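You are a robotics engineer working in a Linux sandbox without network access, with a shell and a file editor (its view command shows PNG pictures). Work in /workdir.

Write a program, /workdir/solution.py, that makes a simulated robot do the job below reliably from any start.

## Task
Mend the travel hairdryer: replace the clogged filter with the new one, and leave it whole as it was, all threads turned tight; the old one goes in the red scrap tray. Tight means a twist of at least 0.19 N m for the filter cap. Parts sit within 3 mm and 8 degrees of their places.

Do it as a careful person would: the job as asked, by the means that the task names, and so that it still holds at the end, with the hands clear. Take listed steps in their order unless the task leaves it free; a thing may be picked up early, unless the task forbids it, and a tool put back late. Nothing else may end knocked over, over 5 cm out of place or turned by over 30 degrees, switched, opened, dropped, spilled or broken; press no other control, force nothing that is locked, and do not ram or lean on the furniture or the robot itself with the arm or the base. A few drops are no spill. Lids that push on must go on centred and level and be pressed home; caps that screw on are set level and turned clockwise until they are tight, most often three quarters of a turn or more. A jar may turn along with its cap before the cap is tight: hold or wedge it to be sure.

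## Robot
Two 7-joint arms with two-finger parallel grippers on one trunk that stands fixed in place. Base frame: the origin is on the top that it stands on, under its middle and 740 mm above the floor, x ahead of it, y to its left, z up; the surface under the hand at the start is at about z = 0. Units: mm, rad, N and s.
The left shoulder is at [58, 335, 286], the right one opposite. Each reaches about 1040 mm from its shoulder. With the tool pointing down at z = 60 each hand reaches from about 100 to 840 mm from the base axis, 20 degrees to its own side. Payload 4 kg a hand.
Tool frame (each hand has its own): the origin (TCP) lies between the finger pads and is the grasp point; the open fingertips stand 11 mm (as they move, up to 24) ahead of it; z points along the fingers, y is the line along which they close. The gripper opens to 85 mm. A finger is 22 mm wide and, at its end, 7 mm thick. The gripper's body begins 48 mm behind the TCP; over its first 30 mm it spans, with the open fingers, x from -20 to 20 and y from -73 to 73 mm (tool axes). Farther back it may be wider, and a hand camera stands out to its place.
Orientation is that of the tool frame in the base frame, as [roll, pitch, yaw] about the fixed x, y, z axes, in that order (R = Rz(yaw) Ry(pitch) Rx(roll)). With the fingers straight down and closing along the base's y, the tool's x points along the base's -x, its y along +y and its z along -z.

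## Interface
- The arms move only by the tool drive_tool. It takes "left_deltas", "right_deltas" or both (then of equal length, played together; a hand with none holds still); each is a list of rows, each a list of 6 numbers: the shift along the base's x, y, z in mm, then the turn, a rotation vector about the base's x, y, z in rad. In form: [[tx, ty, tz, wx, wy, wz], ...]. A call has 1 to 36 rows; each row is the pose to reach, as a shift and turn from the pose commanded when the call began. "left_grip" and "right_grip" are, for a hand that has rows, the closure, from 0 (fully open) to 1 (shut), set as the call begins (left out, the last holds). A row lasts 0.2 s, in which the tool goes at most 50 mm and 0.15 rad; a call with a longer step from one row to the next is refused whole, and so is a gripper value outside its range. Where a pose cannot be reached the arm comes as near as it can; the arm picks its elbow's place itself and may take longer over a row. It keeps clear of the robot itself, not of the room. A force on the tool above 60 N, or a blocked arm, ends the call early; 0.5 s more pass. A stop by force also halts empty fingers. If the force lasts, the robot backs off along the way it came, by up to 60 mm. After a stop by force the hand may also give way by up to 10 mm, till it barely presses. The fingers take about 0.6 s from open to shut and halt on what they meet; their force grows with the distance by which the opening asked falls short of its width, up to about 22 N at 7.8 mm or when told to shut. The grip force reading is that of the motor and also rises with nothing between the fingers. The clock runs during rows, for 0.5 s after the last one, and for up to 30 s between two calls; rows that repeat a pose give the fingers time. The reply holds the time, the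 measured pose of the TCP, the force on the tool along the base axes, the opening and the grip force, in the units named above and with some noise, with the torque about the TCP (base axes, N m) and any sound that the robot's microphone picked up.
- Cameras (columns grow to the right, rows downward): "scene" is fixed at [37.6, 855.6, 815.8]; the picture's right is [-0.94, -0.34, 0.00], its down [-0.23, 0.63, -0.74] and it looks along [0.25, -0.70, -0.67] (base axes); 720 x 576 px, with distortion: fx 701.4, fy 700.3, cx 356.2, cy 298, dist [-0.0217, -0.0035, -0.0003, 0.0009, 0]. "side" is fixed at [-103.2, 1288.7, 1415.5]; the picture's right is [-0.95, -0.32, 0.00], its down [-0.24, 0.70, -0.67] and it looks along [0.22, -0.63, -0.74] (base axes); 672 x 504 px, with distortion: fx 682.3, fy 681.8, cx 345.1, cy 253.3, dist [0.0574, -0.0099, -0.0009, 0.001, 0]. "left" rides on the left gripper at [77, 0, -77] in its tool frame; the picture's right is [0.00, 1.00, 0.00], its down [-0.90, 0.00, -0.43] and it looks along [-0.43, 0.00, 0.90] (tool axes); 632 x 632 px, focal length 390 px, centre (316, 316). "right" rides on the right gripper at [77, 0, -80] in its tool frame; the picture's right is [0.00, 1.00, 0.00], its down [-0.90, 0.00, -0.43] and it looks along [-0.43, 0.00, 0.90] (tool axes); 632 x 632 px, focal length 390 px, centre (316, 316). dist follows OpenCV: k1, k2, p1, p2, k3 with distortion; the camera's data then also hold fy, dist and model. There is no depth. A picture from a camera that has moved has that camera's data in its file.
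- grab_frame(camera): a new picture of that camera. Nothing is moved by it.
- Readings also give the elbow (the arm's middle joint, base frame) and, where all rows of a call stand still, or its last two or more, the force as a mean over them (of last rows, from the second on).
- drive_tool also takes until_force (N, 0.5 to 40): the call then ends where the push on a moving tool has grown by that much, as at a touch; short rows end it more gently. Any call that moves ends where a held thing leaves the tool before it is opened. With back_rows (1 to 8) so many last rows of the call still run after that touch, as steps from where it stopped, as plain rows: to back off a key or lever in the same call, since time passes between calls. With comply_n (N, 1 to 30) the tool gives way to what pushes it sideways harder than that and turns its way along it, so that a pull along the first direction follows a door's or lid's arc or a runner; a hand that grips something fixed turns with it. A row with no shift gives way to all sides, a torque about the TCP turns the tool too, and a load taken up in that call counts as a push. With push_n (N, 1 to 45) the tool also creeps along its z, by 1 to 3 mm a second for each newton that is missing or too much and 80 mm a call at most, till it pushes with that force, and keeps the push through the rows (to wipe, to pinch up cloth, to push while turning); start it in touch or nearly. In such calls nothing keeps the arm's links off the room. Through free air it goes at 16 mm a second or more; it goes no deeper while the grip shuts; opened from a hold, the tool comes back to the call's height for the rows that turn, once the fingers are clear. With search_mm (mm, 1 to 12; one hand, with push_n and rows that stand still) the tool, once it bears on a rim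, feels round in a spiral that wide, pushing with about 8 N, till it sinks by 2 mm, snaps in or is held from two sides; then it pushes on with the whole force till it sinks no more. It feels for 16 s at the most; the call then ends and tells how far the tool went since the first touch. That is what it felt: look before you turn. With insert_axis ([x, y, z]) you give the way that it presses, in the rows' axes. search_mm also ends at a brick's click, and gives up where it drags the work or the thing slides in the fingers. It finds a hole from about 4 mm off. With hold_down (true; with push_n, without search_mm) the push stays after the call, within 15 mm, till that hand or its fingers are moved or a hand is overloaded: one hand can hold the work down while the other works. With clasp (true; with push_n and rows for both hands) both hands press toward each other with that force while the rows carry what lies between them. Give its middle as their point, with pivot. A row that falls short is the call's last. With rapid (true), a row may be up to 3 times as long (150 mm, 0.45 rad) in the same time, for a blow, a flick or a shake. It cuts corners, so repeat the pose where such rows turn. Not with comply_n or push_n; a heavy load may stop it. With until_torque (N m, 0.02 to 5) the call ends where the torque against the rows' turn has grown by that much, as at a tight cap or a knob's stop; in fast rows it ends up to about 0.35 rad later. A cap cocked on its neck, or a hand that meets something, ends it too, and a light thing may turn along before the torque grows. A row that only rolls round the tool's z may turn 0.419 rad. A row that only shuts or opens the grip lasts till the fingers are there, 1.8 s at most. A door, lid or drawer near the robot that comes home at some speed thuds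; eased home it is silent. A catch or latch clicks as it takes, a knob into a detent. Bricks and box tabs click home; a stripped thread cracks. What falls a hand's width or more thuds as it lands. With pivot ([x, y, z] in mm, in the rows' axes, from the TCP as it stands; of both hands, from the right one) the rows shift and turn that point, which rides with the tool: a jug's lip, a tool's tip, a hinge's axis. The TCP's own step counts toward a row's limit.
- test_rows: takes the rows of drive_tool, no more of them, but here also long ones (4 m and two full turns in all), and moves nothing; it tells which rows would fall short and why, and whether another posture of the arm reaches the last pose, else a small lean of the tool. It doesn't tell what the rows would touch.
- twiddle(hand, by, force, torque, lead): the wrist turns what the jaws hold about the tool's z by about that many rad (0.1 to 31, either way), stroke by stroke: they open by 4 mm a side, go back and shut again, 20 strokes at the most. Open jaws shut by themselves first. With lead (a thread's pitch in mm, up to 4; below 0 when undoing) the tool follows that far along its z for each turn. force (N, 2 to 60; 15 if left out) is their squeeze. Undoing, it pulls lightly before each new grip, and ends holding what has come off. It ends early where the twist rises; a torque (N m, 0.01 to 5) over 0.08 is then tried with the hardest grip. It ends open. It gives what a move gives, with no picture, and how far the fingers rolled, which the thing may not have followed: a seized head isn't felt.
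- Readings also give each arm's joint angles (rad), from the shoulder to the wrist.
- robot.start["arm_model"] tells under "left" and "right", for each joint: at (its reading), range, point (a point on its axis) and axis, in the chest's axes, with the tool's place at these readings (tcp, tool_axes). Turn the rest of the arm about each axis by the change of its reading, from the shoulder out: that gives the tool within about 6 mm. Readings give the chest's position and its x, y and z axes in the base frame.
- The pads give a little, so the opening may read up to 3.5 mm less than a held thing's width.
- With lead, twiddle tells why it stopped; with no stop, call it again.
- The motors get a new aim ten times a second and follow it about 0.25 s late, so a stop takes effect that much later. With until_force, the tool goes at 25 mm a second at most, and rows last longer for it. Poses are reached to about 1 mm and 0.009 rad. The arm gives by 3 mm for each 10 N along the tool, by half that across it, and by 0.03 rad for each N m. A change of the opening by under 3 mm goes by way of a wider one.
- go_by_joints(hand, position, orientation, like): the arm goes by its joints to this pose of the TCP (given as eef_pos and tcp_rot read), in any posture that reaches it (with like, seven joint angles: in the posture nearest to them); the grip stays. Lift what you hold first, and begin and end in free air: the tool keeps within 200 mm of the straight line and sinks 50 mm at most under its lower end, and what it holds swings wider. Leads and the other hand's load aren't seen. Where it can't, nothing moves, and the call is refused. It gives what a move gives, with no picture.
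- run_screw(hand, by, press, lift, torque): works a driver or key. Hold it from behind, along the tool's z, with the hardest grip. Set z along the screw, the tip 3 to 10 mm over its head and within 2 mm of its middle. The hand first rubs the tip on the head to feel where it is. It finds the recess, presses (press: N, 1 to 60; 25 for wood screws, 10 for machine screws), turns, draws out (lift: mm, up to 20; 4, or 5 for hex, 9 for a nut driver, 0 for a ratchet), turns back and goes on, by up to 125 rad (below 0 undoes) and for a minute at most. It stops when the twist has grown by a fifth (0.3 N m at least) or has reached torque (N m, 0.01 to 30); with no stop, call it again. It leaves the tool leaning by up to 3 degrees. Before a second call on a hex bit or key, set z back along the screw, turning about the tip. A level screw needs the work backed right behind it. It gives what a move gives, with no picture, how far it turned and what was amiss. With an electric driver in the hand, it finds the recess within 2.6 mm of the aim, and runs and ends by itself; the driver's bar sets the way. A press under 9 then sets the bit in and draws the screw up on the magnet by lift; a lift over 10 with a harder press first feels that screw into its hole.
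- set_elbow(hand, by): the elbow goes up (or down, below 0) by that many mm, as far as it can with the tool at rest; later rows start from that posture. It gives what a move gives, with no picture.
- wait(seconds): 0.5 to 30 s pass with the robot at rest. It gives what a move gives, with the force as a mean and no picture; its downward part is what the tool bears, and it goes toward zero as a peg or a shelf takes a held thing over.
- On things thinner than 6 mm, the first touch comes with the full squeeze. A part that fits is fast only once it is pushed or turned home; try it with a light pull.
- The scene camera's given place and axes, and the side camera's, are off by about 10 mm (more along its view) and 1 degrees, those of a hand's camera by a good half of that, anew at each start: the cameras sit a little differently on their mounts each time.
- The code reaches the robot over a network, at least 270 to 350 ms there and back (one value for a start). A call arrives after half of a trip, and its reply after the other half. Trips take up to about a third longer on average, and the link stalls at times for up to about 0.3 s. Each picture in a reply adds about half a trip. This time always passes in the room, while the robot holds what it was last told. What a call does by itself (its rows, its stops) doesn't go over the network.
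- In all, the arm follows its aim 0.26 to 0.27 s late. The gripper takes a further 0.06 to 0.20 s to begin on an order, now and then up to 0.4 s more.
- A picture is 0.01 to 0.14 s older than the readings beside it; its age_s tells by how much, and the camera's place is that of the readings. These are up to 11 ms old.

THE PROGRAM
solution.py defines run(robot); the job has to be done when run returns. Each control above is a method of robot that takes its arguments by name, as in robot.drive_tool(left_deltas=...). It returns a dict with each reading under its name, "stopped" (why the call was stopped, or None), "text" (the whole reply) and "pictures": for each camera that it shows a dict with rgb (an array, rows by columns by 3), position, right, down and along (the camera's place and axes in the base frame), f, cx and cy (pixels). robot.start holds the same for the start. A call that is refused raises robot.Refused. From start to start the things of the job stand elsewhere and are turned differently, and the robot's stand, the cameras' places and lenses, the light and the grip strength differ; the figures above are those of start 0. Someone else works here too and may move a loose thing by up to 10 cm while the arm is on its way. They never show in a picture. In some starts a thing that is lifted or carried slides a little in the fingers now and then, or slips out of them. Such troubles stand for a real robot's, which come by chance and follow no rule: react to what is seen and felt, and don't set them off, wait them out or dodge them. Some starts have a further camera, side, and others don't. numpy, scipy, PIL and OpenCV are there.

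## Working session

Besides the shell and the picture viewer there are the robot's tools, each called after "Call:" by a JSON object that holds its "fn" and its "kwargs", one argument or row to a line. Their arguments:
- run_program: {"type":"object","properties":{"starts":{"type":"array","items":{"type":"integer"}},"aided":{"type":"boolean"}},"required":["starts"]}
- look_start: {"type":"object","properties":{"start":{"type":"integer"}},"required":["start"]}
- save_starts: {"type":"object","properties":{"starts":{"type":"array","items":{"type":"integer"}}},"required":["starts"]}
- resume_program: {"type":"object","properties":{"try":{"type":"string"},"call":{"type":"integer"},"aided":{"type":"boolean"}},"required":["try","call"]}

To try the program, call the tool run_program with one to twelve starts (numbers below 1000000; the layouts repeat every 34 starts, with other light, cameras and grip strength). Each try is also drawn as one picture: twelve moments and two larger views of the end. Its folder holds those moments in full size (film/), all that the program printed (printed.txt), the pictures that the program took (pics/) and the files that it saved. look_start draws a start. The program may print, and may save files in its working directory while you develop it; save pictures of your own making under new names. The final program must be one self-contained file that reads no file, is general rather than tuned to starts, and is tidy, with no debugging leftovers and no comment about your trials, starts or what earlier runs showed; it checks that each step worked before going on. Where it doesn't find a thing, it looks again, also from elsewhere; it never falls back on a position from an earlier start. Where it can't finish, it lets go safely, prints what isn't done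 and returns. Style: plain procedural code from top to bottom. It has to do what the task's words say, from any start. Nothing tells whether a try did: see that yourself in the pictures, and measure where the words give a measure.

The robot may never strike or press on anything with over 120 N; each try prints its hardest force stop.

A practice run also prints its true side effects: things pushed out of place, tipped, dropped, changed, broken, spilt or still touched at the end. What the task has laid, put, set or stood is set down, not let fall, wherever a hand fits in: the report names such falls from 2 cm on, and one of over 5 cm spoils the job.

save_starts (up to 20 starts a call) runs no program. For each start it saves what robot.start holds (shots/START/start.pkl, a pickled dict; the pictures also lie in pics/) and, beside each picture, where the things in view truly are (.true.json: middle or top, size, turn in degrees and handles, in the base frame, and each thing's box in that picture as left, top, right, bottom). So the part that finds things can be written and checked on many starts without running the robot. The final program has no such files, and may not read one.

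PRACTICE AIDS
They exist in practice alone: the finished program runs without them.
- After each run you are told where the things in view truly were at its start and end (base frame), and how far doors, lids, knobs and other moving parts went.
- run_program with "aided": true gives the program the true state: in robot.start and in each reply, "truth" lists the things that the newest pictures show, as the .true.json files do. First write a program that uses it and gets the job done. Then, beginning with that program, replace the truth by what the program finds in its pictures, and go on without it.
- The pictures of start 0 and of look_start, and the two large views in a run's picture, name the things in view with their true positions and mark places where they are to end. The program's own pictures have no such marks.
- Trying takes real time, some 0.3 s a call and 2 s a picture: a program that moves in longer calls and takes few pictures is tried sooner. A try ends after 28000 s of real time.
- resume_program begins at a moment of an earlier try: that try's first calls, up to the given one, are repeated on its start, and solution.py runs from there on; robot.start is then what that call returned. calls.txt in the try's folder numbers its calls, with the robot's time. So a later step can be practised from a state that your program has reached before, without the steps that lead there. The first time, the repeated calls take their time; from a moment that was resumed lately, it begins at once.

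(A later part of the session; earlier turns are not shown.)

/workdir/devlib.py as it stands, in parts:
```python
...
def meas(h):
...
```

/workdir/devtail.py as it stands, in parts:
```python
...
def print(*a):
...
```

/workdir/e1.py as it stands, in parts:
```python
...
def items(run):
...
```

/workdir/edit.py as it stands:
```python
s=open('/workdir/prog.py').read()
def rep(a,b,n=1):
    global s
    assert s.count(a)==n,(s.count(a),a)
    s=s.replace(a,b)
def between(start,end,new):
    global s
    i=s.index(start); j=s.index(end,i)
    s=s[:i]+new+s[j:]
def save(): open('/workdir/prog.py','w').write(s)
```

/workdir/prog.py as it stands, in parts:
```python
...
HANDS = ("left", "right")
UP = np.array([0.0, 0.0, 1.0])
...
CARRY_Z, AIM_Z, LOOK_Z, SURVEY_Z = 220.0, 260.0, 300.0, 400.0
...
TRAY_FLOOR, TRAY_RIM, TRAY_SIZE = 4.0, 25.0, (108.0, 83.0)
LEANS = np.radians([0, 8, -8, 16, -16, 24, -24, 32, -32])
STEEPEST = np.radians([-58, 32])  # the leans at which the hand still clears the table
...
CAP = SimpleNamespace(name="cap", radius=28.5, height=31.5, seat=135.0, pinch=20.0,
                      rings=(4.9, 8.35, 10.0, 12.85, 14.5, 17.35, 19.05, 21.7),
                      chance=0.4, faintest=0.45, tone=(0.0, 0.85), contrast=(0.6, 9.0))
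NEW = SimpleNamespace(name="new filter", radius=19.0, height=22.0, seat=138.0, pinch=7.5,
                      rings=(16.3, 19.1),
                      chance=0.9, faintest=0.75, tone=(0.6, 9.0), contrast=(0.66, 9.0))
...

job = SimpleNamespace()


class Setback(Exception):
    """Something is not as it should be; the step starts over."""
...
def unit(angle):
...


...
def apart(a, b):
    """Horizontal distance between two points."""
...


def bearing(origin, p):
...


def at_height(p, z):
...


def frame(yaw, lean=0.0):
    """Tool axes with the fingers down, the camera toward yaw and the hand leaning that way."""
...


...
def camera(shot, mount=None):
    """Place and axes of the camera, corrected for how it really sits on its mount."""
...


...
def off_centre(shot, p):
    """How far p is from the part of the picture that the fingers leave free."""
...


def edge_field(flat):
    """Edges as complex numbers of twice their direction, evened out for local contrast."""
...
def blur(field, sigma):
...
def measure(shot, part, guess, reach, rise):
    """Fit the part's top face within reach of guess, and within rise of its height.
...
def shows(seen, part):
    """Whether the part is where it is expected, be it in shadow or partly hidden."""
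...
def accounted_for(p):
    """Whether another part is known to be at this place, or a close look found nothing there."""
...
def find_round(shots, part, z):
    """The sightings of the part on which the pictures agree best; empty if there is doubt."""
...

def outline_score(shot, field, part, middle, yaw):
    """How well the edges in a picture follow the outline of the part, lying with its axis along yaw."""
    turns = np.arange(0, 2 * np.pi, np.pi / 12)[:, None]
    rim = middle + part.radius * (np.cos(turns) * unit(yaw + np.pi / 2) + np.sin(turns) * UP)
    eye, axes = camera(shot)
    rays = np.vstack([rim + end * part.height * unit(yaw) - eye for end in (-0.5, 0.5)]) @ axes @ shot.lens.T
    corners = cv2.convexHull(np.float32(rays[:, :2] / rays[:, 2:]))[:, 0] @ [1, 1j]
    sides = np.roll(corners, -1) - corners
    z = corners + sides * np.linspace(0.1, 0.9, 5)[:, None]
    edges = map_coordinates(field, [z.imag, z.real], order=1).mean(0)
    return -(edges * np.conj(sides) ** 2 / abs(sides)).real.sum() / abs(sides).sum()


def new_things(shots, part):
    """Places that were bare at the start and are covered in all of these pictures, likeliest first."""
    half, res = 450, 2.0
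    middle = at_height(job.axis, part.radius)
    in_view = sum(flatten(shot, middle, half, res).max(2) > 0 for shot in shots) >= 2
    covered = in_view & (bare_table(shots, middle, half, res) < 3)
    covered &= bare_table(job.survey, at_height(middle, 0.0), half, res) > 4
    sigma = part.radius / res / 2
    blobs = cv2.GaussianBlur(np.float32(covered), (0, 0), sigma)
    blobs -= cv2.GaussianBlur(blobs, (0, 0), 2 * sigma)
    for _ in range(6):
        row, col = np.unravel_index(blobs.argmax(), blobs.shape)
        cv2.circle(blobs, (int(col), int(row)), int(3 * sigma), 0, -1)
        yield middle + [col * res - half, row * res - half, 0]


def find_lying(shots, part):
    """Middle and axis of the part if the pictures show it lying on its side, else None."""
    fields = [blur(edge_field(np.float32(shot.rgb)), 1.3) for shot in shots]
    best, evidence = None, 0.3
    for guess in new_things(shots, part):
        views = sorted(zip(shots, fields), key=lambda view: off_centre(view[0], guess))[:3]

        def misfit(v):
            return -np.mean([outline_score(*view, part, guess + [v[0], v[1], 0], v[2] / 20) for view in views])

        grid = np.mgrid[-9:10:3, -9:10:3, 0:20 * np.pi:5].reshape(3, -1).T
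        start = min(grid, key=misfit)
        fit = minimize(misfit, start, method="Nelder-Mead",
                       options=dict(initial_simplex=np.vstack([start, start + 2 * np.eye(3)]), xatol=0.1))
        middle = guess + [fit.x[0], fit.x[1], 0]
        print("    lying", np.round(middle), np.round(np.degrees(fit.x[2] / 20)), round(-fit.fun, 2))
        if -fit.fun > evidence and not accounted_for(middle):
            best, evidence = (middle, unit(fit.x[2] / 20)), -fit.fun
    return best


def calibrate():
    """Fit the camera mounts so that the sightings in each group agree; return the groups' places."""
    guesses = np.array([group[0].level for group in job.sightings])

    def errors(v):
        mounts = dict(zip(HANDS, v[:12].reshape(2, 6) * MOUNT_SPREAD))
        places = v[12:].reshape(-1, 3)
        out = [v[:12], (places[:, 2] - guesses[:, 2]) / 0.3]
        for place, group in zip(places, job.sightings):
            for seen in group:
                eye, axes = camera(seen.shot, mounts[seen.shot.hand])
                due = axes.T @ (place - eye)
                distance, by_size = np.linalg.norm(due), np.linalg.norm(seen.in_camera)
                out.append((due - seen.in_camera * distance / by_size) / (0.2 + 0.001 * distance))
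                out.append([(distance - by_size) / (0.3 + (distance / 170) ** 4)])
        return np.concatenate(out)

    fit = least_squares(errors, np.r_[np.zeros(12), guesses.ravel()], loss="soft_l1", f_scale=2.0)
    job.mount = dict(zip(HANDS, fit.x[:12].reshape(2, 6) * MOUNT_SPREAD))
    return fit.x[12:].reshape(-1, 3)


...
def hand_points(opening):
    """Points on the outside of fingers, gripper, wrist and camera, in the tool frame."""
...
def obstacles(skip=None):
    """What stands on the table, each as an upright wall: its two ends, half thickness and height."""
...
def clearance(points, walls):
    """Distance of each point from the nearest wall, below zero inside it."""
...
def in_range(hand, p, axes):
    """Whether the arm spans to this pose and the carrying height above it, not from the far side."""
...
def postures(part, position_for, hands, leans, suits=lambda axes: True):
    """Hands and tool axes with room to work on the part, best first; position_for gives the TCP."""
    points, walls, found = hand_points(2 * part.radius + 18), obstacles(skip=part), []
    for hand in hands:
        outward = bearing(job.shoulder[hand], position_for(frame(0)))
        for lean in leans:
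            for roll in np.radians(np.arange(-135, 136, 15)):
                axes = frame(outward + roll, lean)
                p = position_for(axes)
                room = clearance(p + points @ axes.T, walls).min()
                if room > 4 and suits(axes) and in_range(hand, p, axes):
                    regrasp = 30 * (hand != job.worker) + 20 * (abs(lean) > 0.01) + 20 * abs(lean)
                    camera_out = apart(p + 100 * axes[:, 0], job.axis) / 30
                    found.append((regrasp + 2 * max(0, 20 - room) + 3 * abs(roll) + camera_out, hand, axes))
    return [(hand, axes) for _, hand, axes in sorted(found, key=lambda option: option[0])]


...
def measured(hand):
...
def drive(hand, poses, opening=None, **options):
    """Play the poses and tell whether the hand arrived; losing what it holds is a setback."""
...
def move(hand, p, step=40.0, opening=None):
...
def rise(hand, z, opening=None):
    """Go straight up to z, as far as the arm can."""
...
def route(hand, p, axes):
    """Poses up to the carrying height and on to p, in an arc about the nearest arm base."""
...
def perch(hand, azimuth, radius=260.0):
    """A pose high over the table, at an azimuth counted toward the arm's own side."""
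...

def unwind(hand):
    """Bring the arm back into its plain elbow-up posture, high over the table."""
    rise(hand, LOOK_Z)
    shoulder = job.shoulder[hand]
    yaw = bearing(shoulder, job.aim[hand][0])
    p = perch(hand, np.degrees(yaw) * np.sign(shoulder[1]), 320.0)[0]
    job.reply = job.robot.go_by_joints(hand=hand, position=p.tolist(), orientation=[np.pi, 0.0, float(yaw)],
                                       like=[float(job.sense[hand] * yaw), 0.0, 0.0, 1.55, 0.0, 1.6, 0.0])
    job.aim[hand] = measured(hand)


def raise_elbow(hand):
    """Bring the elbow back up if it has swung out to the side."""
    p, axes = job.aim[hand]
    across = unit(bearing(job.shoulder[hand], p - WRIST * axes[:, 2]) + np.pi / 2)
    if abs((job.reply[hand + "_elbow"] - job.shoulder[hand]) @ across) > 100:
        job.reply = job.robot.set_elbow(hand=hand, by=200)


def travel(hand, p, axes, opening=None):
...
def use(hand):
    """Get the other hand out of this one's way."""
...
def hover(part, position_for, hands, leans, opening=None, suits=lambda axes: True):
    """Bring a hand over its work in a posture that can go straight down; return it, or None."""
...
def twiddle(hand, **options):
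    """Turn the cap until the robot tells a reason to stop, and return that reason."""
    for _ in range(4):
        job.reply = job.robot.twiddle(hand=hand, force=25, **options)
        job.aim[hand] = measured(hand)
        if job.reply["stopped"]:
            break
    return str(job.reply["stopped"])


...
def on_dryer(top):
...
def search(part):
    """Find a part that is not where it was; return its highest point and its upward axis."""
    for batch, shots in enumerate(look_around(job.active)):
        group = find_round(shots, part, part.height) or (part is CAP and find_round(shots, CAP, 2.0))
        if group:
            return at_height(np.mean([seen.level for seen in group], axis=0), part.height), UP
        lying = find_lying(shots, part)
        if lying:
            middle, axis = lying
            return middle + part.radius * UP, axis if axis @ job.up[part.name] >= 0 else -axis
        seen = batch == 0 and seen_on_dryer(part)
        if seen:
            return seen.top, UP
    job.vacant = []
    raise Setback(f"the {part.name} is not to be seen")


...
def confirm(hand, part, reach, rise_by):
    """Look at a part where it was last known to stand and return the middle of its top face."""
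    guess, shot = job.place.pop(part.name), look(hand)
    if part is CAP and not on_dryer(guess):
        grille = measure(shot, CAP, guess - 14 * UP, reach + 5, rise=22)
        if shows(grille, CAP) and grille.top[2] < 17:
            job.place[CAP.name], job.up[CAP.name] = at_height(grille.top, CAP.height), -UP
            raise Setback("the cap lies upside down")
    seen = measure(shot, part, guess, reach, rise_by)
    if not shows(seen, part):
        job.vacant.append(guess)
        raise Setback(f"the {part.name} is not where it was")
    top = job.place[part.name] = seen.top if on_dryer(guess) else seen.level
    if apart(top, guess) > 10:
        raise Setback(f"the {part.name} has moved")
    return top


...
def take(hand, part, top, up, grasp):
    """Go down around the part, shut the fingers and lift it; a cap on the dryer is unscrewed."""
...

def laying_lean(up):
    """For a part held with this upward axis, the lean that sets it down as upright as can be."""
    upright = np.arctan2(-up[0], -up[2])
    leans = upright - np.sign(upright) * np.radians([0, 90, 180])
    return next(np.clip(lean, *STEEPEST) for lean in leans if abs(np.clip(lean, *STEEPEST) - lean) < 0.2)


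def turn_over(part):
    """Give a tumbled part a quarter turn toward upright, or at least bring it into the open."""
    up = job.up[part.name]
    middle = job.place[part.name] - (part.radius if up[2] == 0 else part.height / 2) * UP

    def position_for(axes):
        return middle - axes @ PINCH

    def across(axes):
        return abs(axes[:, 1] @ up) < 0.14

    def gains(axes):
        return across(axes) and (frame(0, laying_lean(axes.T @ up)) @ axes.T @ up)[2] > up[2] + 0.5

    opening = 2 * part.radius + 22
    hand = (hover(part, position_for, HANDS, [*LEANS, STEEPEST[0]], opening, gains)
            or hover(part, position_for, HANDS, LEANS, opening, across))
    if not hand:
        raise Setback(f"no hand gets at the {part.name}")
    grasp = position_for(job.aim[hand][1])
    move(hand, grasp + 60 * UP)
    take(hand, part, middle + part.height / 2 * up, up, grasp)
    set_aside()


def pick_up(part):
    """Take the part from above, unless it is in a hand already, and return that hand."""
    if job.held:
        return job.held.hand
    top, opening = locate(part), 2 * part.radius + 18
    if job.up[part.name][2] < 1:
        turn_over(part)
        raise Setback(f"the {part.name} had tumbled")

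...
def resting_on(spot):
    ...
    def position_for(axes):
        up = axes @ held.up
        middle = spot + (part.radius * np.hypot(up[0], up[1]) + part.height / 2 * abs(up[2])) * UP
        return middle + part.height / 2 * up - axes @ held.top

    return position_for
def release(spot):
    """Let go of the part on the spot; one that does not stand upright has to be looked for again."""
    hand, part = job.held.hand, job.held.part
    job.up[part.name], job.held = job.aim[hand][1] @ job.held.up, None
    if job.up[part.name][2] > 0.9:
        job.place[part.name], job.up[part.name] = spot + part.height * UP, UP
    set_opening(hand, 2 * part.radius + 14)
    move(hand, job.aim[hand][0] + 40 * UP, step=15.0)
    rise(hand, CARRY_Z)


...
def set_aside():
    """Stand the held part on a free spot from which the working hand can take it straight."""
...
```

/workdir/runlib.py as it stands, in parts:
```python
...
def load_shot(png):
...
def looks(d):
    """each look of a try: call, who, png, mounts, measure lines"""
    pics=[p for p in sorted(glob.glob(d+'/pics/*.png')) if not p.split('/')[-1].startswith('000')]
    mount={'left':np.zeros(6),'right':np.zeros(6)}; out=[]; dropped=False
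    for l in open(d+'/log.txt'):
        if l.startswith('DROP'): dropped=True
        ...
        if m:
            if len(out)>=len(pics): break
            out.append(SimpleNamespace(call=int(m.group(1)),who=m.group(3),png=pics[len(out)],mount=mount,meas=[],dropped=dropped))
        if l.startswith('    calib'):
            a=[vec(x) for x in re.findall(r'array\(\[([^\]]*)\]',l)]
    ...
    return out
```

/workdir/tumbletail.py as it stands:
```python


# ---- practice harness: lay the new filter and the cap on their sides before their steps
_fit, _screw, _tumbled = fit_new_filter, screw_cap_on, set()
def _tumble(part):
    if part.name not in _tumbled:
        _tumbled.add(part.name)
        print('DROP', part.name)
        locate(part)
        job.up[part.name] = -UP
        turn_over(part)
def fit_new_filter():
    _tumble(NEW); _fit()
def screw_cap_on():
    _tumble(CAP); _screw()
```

```bash
cd /workdir && python - <<'E'
from edit import *
between("def outline_score(","def new_things(",'''def outline_scores(shot, field, part, middles, yaw):
    """For middles close together: how well the edges follow the part lying with its axis along yaw."""
    eye, axes = camera(shot)

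    def pixels(points):
        rays = (points - eye) @ axes @ shot.lens.T
        return np.float32(rays[:, :2] / rays[:, 2:])

    turns = np.arange(0, 2 * np.pi, np.pi / 12)[:, None]
    rim = middles.mean(0) + part.radius * (np.cos(turns) * unit(yaw + np.pi / 2) + np.sin(turns) * UP)
    rims = np.vstack([rim + end * part.height * unit(yaw) for end in (-0.5, 0.5)])
    corners = cv2.convexHull(pixels(rims))[:, 0] @ [1, 1j]
    sides, shifts = np.roll(corners, -1) - corners, pixels(middles) @ [1, 1j]
    z = corners + sides * np.linspace(0.1, 0.9, 5)[:, None] + (shifts - shifts.mean())[:, None, None]
    edges = map_coordinates(field, [z.imag, z.real], order=1).mean(1)
    return -(edges @ (np.conj(sides) ** 2 / abs(sides))).real / abs(sides).sum()


''')
between("def find_lying(","def calibrate():",'''def find_lying(shots, part):
    """Middle and axis of the part if the pictures show it lying on its side, else None."""
    fields = [blur(edge_field(np.float32(shot.rgb)), 1.3) for shot in shots]
    grid = np.mgrid[-8:9, -8:9, 0:1].reshape(3, -1).T
    best, evidence = None, 0.9
    for middle in new_things(shots, part):
        views, yaw = sorted(zip(shots, fields), key=lambda view: off_centre(view[0], middle))[:3], 0.0
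        for step, turn in ((3.0, np.pi / 13), (0.7, 0.03)):
            middles, yaws = middle + step * grid, yaw + turn * np.arange(-6, 7)
            scores = np.mean([[outline_scores(*view, part, middles, y) for y in yaws] for view in views], axis=0)
            row, col = np.unravel_index(scores.argmax(), scores.shape)
            yaw, middle = yaws[row], middles[col]
        print("    lying", np.round(middle), np.round(np.degrees(yaw)), round(scores.max(), 2))
        if scores.max() > evidence and not accounted_for(middle):
            best, evidence = (middle, unit(yaw)), scores.max()
    return best


''')
save()
s=open('runlib.py').read()
s=s.replace("meas=[],dropped=dropped","meas=[],dropped=dropped,truth=None").replace("        if l.startswith('    calib'):","        if l.startswith('    TRUTH'): out[-1].truth={t[0]:t[1:] for t in eval(l[10:])}\n        if l.startswith('    calib'):")
open('runlib.py','w').write(s)
E
cat > e14.py <<'E'
import glob,sys,numpy as np,copy,time
from multiprocessing import Pool
import prog as P, runlib as R
names={'filter cap':P.CAP,'new filter':P.NEW,'clogged filter':P.OLD}
def cases(d):
    L=R.looks(d); out=[]
    for i in range(len(L)-2):
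        g=L[i:i+3]
        if all('look_around<search' in l.who for l in g) and g[2].call-g[0].call<=5 and not (i and 'look_around<search' in L[i-1].who and g[0].call-L[i-1].call<=4):
            truth={}
            for l in g: truth.update(l.truth or {})
            ly=[n for n,t in truth.items() if 60<t[2]<120]
            if ly: out.append((d,i,ly[0],truth))
    return out
def one(c):
    d,i,name,truth=c; L=R.looks(d); lines=[]
    P.print=lambda *a: lines.append(a[1:])
    P.job.mount=L[i].mount; P.job.survey=[R.load_shot(l.png) for l in L if 'look_around<find_things' in l.who]
    P.job.axis=[m[2] for l in L for m in l.meas if 'confirm' in l.who][0]; P.job.place={}; P.job.vacant=[]
    t=time.time(); P.find_lying([R.load_shot(l.png) for l in L[i:i+3]],names[name]); t=time.time()-t
    c0,yaw,_=truth[name]
    hit=[(k,l) for k,l in enumerate(lines) if P.apart(l[0],c0)<20]; miss=[l for l in lines if P.apart(l[0],c0)>=20]
    h=max(hit,key=lambda x:x[1][2]) if hit else None; m=max(miss,key=lambda l:l[2])
    return f"{d[5:]} #{L[i].call} {name[:6]} "+(f"rank {h[0]} err {(h[1][0]-c0)[:2]} dyaw {(h[1][1]-yaw)%180-90:.0f} score {h[1][2]}" if h else 'MISSED')+f" false {m[2]} at {m[0][:2]} {t:.1f}s"
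if __name__=='__main__':
    cs=[]
    for d in sys.argv[1:]: cs+=cases(d)
    cs+=[('runs/018_start14',[k for k,l in enumerate(R.looks('runs/018_start14')) if l.dropped][0],'filter cap',{'filter cap':([283,133,29],0,90)}),
         ('runs/018_start33',[k for k,l in enumerate(R.looks('runs/018_start33')) if l.dropped][0],'clogged filter',{'clogged filter':([150,180,23],0,90)})][:int(len(cs)<40)*2]
    for r in Pool(2).map(one,cs): print(r)
E
python e14.py runs/019_start{1,6,12,19}
```

```text
019_start1 #81 new fi rank 0 err [0. 1.] dyaw 1 score 1.39 false 0.5 at [422. 209.] 6.2s
019_start1 #157 filter rank 0 err [0. 0.] dyaw 0 score 1.36 false 0.44 at [-63. 287.] 5.8s
019_start1 #183 filter rank 0 err [-1.  1.] dyaw 1 score 1.44 false 0.66 at [194. 274.] 7.0s
019_start1 #212 filter rank 0 err [0. 1.] dyaw 1 score 1.46 false 0.48 at [194. 277.] 6.2s
019_start1 #270 filter rank 0 err [0. 0.] dyaw 1 score 1.47 false 0.44 at [-59. 282.] 6.0s
019_start1 #296 filter rank 0 err [0. 0.] dyaw 0 score 1.51 false 0.53 at [341. 327.] 6.9s
019_start1 #326 filter rank 0 err [0. 1.] dyaw 2 score 1.57 false 0.48 at [194. 277.] 6.6s
019_start1 #355 filter rank 0 err [0. 0.] dyaw 1 score 1.56 false 0.47 at [194. 277.] 6.2s
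019_start1 #382 filter rank 0 err [0. 0.] dyaw 0 score 1.5 false 0.68 at [192. 274.] 6.6s
019_start1 #412 filter rank 0 err [0. 0.] dyaw -1 score 1.52 false 0.66 at [190.  98.] 6.5s
019_start1 #441 filter rank 0 err [1. 0.] dyaw 1 score 1.52 false 0.66 at [190.  98.] 6.8s
019_start1 #470 filter rank 0 err [0. 0.] dyaw 1 score 1.52 false 0.65 at [189.  98.] 7.5s
019_start1 #496 filter rank 0 err [1. 0.] dyaw 1 score 1.53 false 0.66 at [190.  98.] 6.8s
019_start6 #80 new fi rank 0 err [2. 1.] dyaw 0 score 1.35 false 0.83 at [201. 400.] 6.9s
019_start12 #82 new fi rank 0 err [0. 0.] dyaw 1 score 1.42 false 0.75 at [146. 188.] 8.1s
019_start12 #157 filter rank 0 err [-1.  1.] dyaw 0 score 1.47 false 0.6 at [160. 192.] 6.6s
019_start12 #213 filter rank 0 err [ 0. -1.] dyaw 1 score 1.51 false 0.6 at [160. 192.] 6.7s
019_start19 #125 filter rank 0 err [0. 0.] dyaw 0 score 1.46 false 0.68 at [217. 363.] 6.3s
019_start19 #155 filter rank 0 err [0. 1.] dyaw 0 score 1.41 false 0.69 at [228. 336.] 7.0s
019_start19 #173 filter rank 1 err [1. 1.] dyaw 0 score 1.36 false 0.7 at [468. 295.] 8.2s
019_start19 #201 filter rank 0 err [1. 0.] dyaw 0 score 1.31 false 0.71 at [218. 366.] 7.0s
019_start19 #229 filter rank 0 err [0. 0.] dyaw 0 score 1.32 false 0.59 at [452. 473.] 8.7s
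019_start19 #255 filter rank 0 err [0. 0.] dyaw 0 score 1.35 false 0.72 at [219. 365.] 9.3s
019_start19 #283 filter rank 0 err [1. 0.] dyaw 0 score 1.35 false 0.72 at [218. 366.] 8.4s
019_start19 #311 filter rank 0 err [1. 0.] dyaw 2 score 1.3 false 0.71 at [219. 365.] 8.0s
019_start19 #335 filter rank 0 err [0. 0.] dyaw 1 score 1.34 false 0.72 at [219. 366.] 6.9s
019_start19 #363 filter rank 0 err [0. 0.] dyaw 1 score 1.33 false 0.71 at [219. 366.] 8.9s
019_start19 #387 filter rank 0 err [ 1. -1.] dyaw 2 score 1.36 false 0.72 at [218. 366.] 9.2s
019_start19 #415 filter rank 1 err [1. 0.] dyaw 2 score 1.35 false 0.7 at [218. 366.] 8.2s
019_start19 #441 filter rank 0 err [1. 0.] dyaw 2 score 1.31 false 0.6 at [157. 526.] 8.4s
019_start19 #469 filter rank 0 err [0. 0.] dyaw 1 score 1.34 false 0.7 at [219. 365.] 3.6s
018_start14 #35 filter MISSED false 1.44 at [253. 116.] 3.1s
018_start33 #59 clogge MISSED false 1.11 at [125. 106.] 3.7s
```

```bash
cd /workdir && python - <<'E'
from edit import *
rep("best, evidence = None, 0.9\n","best, evidence = None, 0.95\n")
rep("    for _ in range(6):\n        row, col = np.unravel_index(blobs","    for _ in range(4):\n        row, col = np.unravel_index(blobs")
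rep('''
job = SimpleNamespace()
''','''# What shows of a part that stands on its head: the cap's grille from within, the filter's wider rim.
UNDERSIDE = {CAP.name: SimpleNamespace(**{**vars(CAP), "height": 2.0}),
             NEW.name: SimpleNamespace(**{**vars(NEW), "rings": (15.1, 19.1)})}

job = SimpleNamespace()
''')
rep('''        group = find_round(shots, part, part.height) or (part is CAP and find_round(shots, CAP, 2.0))
        if group:
            return at_height(np.mean([seen.level for seen in group], axis=0), part.height), UP
''','''        for face in (part, UNDERSIDE.get(part.name)):
            group = face and find_round(shots, face, face.height)
            if group:
                return at_height(np.mean([seen.level for seen in group], axis=0), part.height), UP
''')
between("    if part is CAP and not on_dryer(guess):\n        grille","    if not shows(seen, part):\n        job.vacant",'''    seen, face = measure(shot, part, guess, reach, rise_by), UNDERSIDE.get(part.name)
    if face and not on_dryer(guess):
        under = measure(shot, face, at_height(guess, face.height), reach, rise_by)
        if shows(under, face) and under.score > 1.15 * seen.score:
            job.place[part.name], job.up[part.name] = at_height(under.level, part.height), -UP
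            raise Setback(f"the {part.name} stands on its head")
''')
between("def laying_lean(up):","def pick_up(part):",'''def laying_lean(up):
    """For a part held with this upward axis, the lean that sets it down as upright as can be."""
    upright = np.arctan2(-up[0], -up[2])
    for quarters, leeway in ((0, 0.6), (1, 0.25), (2, np.pi)):
        lean = upright - np.sign(upright) * quarters * np.pi / 2
        if abs(np.clip(lean, *STEEPEST) - lean) < leeway:
            return np.clip(lean, *STEEPEST)


def turn_over(part):
    """Give a tumbled part a quarter turn toward upright, or at least bring it into the open."""
    up, opening = job.up[part.name], 2 * part.radius + 22
    middle = job.place[part.name] - (part.height / 2 if up[2] else part.radius) * UP

    def position_for(axes):
        p, fingertips = middle - 8 * axes[:, 2], 11 * abs(axes[2, 0]) - 22.5 * axes[2, 2]
        return at_height(p, max(p[2], fingertips + TRAY_FLOOR + 2))

    def across(axes):
        return abs(axes[:, 1] @ up) < 0.14

    def gains(axes):
        return across(axes) and (frame(0, laying_lean(axes.T @ up)) @ axes.T @ up)[2] > up[2] + 0.6

    hand = hover(part, position_for, HANDS, [*LEANS, STEEPEST[0]], opening, gains)
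    if not hand:
        hand = hover(part, position_for, HANDS, LEANS, opening, across)
        job.blocked.append(middle)
    if not hand:
        raise Setback(f"no hand gets at the {part.name}")
    grasp = position_for(job.aim[hand][1])
    move(hand, grasp + 60 * UP)
    take(hand, part, middle + part.height / 2 * up, up, grasp)
    set_aside()
    if job.reply[hand + "_joint angles"][5] < 0:
        unwind(hand)


''')
rep('''        middle = spot + (part.radius * np.hypot(up[0], up[1]) + part.height / 2 * abs(up[2])) * UP
        return middle + part.height / 2 * up - axes @ held.top
''','''        underside = spot + (part.radius * np.hypot(up[0], up[1]) + part.height * max(0, -up[2])) * UP
        return underside + part.height * up - axes @ held.top
''')
rep("if job.up[part.name][2] > 0.9:","if job.up[part.name][2] > 0.8:")
rep('''    points, walls, found = hand_points(2 * part.radius + 18), obstacles(skip=part), []
''','''    points, walls, found = hand_points(2 * part.radius + 18), obstacles(skip=part), []
    front = max(end[0] for wall in walls for end in wall[:2])  # what stands beyond is not known
''')
rep('''                room = clearance(p + points @ axes.T, walls).min()
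                if room > 4 and suits(axes) and in_range(hand, p, axes):
''','''                body = p + points @ axes.T
                room = min(clearance(body, walls).min(), max(front, p[0]) + 120 - body[:, 0].max())
                if room > 4 and suits(axes) and in_range(hand, p, axes):
''')
save()
E
cat > e15.py <<'E'
import numpy as np, prog as P, runlib as R
for d,calls in (('runs/019_start1',range(236,244)),('runs/019_start12',range(184,190)),('runs/018_start6',range(92,98)),('runs/019_start12',range(244,249))):
    for lk in R.looks(d):
        if lk.call in calls and 'confirm' in lk.who:
            P.job.mount=lk.mount; sh=R.load_shot(lk.png); g=lk.meas[0][2]
            a=P.measure(sh,P.CAP,P.at_height(g,31.5),20,12); b=P.measure(sh,P.UNDERSIDE['cap'],P.at_height(g,2),20,12)
            print(d,lk.call,np.round(a.top,1),round(a.score,2),np.round(b.top,1),round(b.score,2),round(b.oval,2))
E
python e15.py
cat > exptail.py <<'E'

def run(robot):
    start = robot.start
    job.robot, job.reply, job.held, job.axis = robot, start, None, None
    job.shoulder = {'left': np.array([60, 330, 286.]), 'right': np.array([60, -330, 286.])}
    job.sense = {h: np.sign(start["arm_model"][h]["axis"][0][2]) for h in HANDS}
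    job.aim = {hand: measured(hand) for hand in HANDS}
    hand = 'right'; use(hand); sh = job.shoulder[hand]
    def show(t): print(t, job.reply[hand + '_eef_pos'], np.round(job.reply[hand + '_joint angles'], 1).tolist())
    def joints(p, axes, like):
        try:
            job.reply = robot.go_by_joints(hand=hand, position=list(map(float, p)), orientation=Rotation.from_matrix(axes).as_euler('xyz').tolist(), like=like)
            job.aim[hand] = measured(hand); show('  ok'); return True
        except robot.Refused as why:
            print('  refused')
    yaw = 0.9
    for shoulder_like in ([yaw, 0.3, 0.0], [yaw - np.pi, -0.3, -3.0]):
      for lean, r, z in ((-0.6, 450, 450), (-1.0, 560, 480), (-1.4, 600, 600)):
        travel(hand, at_height(sh + 600 * unit(yaw), 620), frame(yaw, -1.45)); show('level')
        if not joints(at_height(sh + 330 * unit(yaw), 400), frame(yaw + 0.5), shoulder_like + [1.55, 3.0, -1.6, -2.6]): continue
        travel(hand, np.array([243, 80, 260.]), frame(1.5)); show('flipped')
        plain = [1.15, 0, 0, 1.55, 0, 1.6, 0]
        if joints(at_height(sh + 320 * unit(1.15), 400), frame(1.15), plain): continue
        print(lean, drive(hand, route(hand, at_height(sh + r * unit(1.15), z), frame(1.15, lean)))); show('leaned')
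        joints(at_height(sh + 320 * unit(1.15), 400), frame(1.15), plain)
E
cat prog.py exptail.py > solution.py
```

```text
runs/019_start1 239 [295.6 144.8  39.5] 0.76 [293.8 136.8   4.4] 0.73 0.0
runs/019_start1 241 [297.1 152.6  29.5] 0.55 [293.6 136.2   1. ] 0.63 0.01
runs/019_start12 187 [246.4  89.7  37.7] 0.73 [243.4  83.2   2.7] 0.7 0.02
runs/019_start12 189 [247.9  92.1  21.2] 0.59 [243.5  82.9   1. ] 0.7 0.01
runs/018_start6 94 [396.5 322.9  25.2] 0.7 [389.3 323.4  -8. ] 0.68 0.06
runs/018_start6 96 [396.7 323.   24.4] 0.63 [381.8 323.8   2.9] 0.77 0.02
runs/019_start12 245 [243.5  80.7  31.1] 0.97 [243.5  80.7  30.9] 0.97 0.0
runs/019_start12 247 [243.9  80.8  31. ] 1.36 [237.4  67.4  10.6] 0.56 0.01
```

Call:
{"fn": "run_program", "kwargs": {
  "starts": [12],
  "aided": true
}}

```text
start 12: the program ran to its end; ended at 200 s after 31 calls; force stops 0; side effects: none; picture: runs/021_start12/film.png
truly, at the start (base frame, mm): new filter middle [272.0, 171.0, 11.0], turned -93.0 degrees; filter cap middle [203.0, 303.0, 151.0], turned 0.0 degrees; clogged filter middle [203.0, 303.0, 149.0], turned 0.0 degrees; scrap tray top [141.0, 190.0, 4.0], turned -109.0 degrees; long pin row middle [265.0, -17.0, 14.0], turned -94.0 degrees; long pin row middle [265.0, -62.0, 14.0], turned -90.0 degrees; short pin row middle [265.0, -107.0, 14.0], turned -86.0 degrees; dryer leaflet middle [568.0, 190.0, 133.0], turned -90.0 degrees; long pin row middle [265.0, -152.0, 14.0], turned -94.0 degrees; long pin row middle [182.0, -37.0, 14.0], turned -94.0 degrees; travel dryer middle [268.0, 303.0, 77.0], turned 0.0 degrees; short pin row middle [265.0, -197.0, 14.0], turned -90.0 degrees; brush body middle [182.0, -197.0, 7.0], turned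 -90.0 degrees; long pin row middle [265.0, -242.0, 14.0], turned -86.0 degrees; hairbrush leaflet middle [581.0, -267.0, 133.0], turned -90.0 degrees; red scrap tray middle [141.0, 190.0, 13.0], turned -109.0 degrees
truly, at the end (base frame, mm): new filter middle [272.0, 171.0, 11.0], turned -93.0 degrees; filter cap middle [203.0, 303.0, 151.0], turned 0.0 degrees; clogged filter middle [203.0, 303.0, 149.0], turned 0.0 degrees; scrap tray top [141.0, 190.0, 4.0], turned -109.0 degrees; travel dryer middle [268.0, 303.0, 77.0], turned 0.0 degrees; long pin row middle [182.0, -37.0, 14.0], turned -94.0 degrees; long pin row middle [265.0, -17.0, 14.0], turned -94.0 degrees; long pin row middle [265.0, -62.0, 14.0], turned -90.0 degrees; short pin row middle [265.0, -107.0, 14.0], turned -86.0 degrees; long pin row middle [265.0, -152.0, 14.0], turned -94.0 degrees; brush body middle [182.0, -197.0, 7.0], turned -90.0 degrees; dryer leaflet middle [568.0, 190.0, 133.0], turned -90.0 degrees; short pin row middle [265.0, -197.0, 14.0], turned -90.0 degrees; long pin row middle [265.0, -242.0, 14.0], turned -86.0 degrees
level [430.7, 141.2, 620.4] [0.5, -0.0, -0.4, 1.7, -1.9, 0.0, 1.9]
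  ok [265.1, -71.2, 399.6] [2.2, 0.4, 1.8, 1.6, 2.8, -1.7, -2.2]
flipped [241.9, 79.3, 258.7] [1.4, 0.4, 0.3, 1.6, 3.0, -1.2, -2.7]
  ok [190.3, -38.4, 400.0] [0.9, 0.0, -0.2, 1.5, 0.0, 1.6, 0.0]
level [433.2, 139.0, 618.7] [0.9, -0.0, -0.0, 1.8, -0.1, -0.0, 0.1]
  ok [264.8, -71.6, 399.7] [2.2, 0.3, 1.8, 1.6, 2.8, -1.7, -2.2]
flipped [242.7, 78.8, 259.6] [1.4, 0.4, 0.3, 1.6, 3.0, -1.2, -2.7]
  ok [190.6, -37.8, 400.0] [1.1, 0.0, -0.1, 1.5, 0.0, 1.6, 0.0]
level [431.8, 139.7, 620.8] [0.9, -0.0, 0.0, 1.8, 0.1, -0.0, -0.0]
  ok [265.0, -71.9, 399.9] [2.2, 0.3, 1.8, 1.6, 2.8, -1.7, -2.2]
flipped [241.6, 80.2, 260.1] [1.4, 0.4, 0.4, 1.6, 3.0, -1.2, -2.7]
  ok [191.1, -38.4, 399.9] [1.1, 0.0, -0.1, 1.5, 0.0, 1.6, 0.0]
level [432.5, 140.3, 622.7] [1.0, -0.0, 0.1, 1.8, -0.0, -0.0, 0.0]
  ok [265.4, -71.8, 399.9] [-1.1, -0.2, -1.6, 1.5, 2.9, -1.6, -2.3]
flipped [243.4, 82.0, 259.4] [-1.7, -0.4, -2.6, 1.5, 2.9, -1.2, -2.6]
  ok [190.9, -37.9, 399.9] [0.8, 0.0, -0.4, 1.5, 0.0, 1.6, -0.0]
level [432.8, 140.1, 619.0] [1.1, -0.0, 0.2, 1.8, -0.2, -0.0, 0.2]
  ok [264.8, -71.4, 400.6] [-1.1, -0.2, -1.6, 1.5, 2.9, -1.6, -2.3]
flipped [243.5, 79.0, 261.1] [-1.8, -0.4, -2.8, 1.5, 3.0, -1.2, -2.6]
  ok [190.3, -38.3, 400.6] [1.0, 0.0, -0.1, 1.5, 0.0, 1.6, 0.0]
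level [433.5, 139.7, 619.9] [1.0, -0.0, 0.1, 1.8, 0.1, -0.0, -0.0]
  ok [265.2, -71.8, 399.9] [-1.1, -0.2, -1.6, 1.5, 2.9, -1.6, -2.3]
flipped [242.1, 82.0, 262.2] [-1.7, -0.4, -2.6, 1.5, 2.9, -1.3, -2.6]
  ok [190.9, -37.8, 399.9] [0.8, 0.0, -0.4, 1.5, 0.0, 1.6, -0.0]
```

```bash
cd /workdir && python - <<'E'
from edit import *
between("# What shows of a part that stands on its head","job = SimpleNamespace()",'''# What shows of a part that stands on its head: the cap's grille from within, the filter's wider
# rim; lead is the least ratio of its ring score to that of the top face.
UNDERSIDE = {CAP.name: SimpleNamespace(**{**vars(CAP), "height": 2.0, "lead": 0.88}),
             NEW.name: SimpleNamespace(**{**vars(NEW), "rings": (15.1, 19.1), "lead": 1.15})}

''')
rep("if shows(under, face) and under.score > 1.15 * seen.score:","if shows(under, face) and under.score > face.lead * seen.score and under.top[2] < face.height + 12:")
between("def unwind(hand):","def raise_elbow(hand):",'''def unwind(hand):
    """Bring the arm back into its plain elbow-up posture, high over the table."""
    rise(hand, LOOK_Z)
    shoulder = job.shoulder[hand]
    yaw = float(bearing(shoulder, job.aim[hand][0]))
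    p, axes = perch(hand, np.degrees(yaw) * np.sign(shoulder[1]), 320.0)
    plain = [float(job.sense[hand]) * yaw, 0.0, 0.0, 1.55, 0.0, 1.6, 0.0]
    for _ in range(2):
        try:
            job.reply = job.robot.go_by_joints(hand=hand, position=p.tolist(),
                                               orientation=[np.pi, 0.0, yaw], like=plain)
            job.aim[hand] = measured(hand)
            return
        except job.robot.Refused:
            drive(hand, route(hand, p, axes))


''')
save()
E
cat > e16.py <<'E'
import glob,sys,numpy as np,copy
from multiprocessing import Pool
import prog as P, runlib as R
def one(d):
    out=[]
    for lk in R.looks(d):
        if not lk.meas or 'confirm' not in lk.who or lk.meas[-1][0]!='cap' or lk.dropped: continue
        name,level,top,sc=lk.meas[-1]
        if level[2]>100: continue
        P.job.mount=lk.mount; sh=R.load_shot(lk.png)
        far=sh.eye[2]>250; a=P.measure(sh,P.CAP,level,20 if far else 12,12 if far else 6); b=P.measure(sh,P.UNDERSIDE['cap'],P.at_height(level,2),20 if far else 12,12 if far else 6)
        out.append((d[5:],lk.call,far,a.score,b.score,b.score/a.score,b.top[2]))
    return out
if __name__=='__main__':
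    np.set_printoptions(precision=2,suppress=True)
    res=sum(Pool(2).map(one,sorted(glob.glob('runs/01[347]_*'))),[])
    for far in (True,False):
        g=np.array([r[3:] for r in res if r[2]==far]); print(len(g)); print(np.percentile(g,[0,5,50,95,100],axis=0))
    print([(r[0],r[1],np.array(r[3:])) for r in res if r[6]<16 and r[5]>0.6])
E
python e16.py; cat prog.py devtail.py tumbletail.py > solution.py
```

```text
40
[[ 0.71  0.58  0.72  3.77]
 [ 0.78  0.63  0.75 10.  ]
 [ 0.91  0.87  1.   30.57]
 [ 1.04  1.04  1.01 31.66]
 [ 1.12  1.12  1.01 32.18]]
39
[[ 0.08  0.05  0.17 -4.02]
 [ 0.09  0.14  0.29 -2.91]
 [ 1.33  0.48  0.39  7.27]
 [ 1.65  0.56  0.62 14.95]
 [ 1.68  0.58  1.75 16.58]]
[('013_start1', 91, array([ 0.78,  0.58,  0.75, 15.78])), ('013_start1', 93, array([ 0.09,  0.08,  0.91, -4.02])), ('013_start1', 104, array([0.98, 0.76, 0.78, 3.77])), ('013_start15', 137, array([ 1.04,  0.86,  0.83, 11.61])), ('013_start2', 91, array([ 0.85,  0.73,  0.87, 10.72])), ('013_start8', 106, array([0.84, 0.7 , 0.83, 9.03])), ('014_start18', 92, array([ 0.81,  0.71,  0.88, 10.06])), ('014_start20', 99, array([ 0.79,  0.63,  0.79, 11.02])), ('014_start21', 96, array([ 0.08,  0.15,  1.75, -1.9 ])), ('014_start25', 92, array([ 1.04,  0.85,  0.82, 11.89])), ('014_start27', 101, array([ 0.71,  0.63,  0.88, 11.33])), ('017_start31', 92, array([ 0.92,  0.77,  0.84, 11.09]))]
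```

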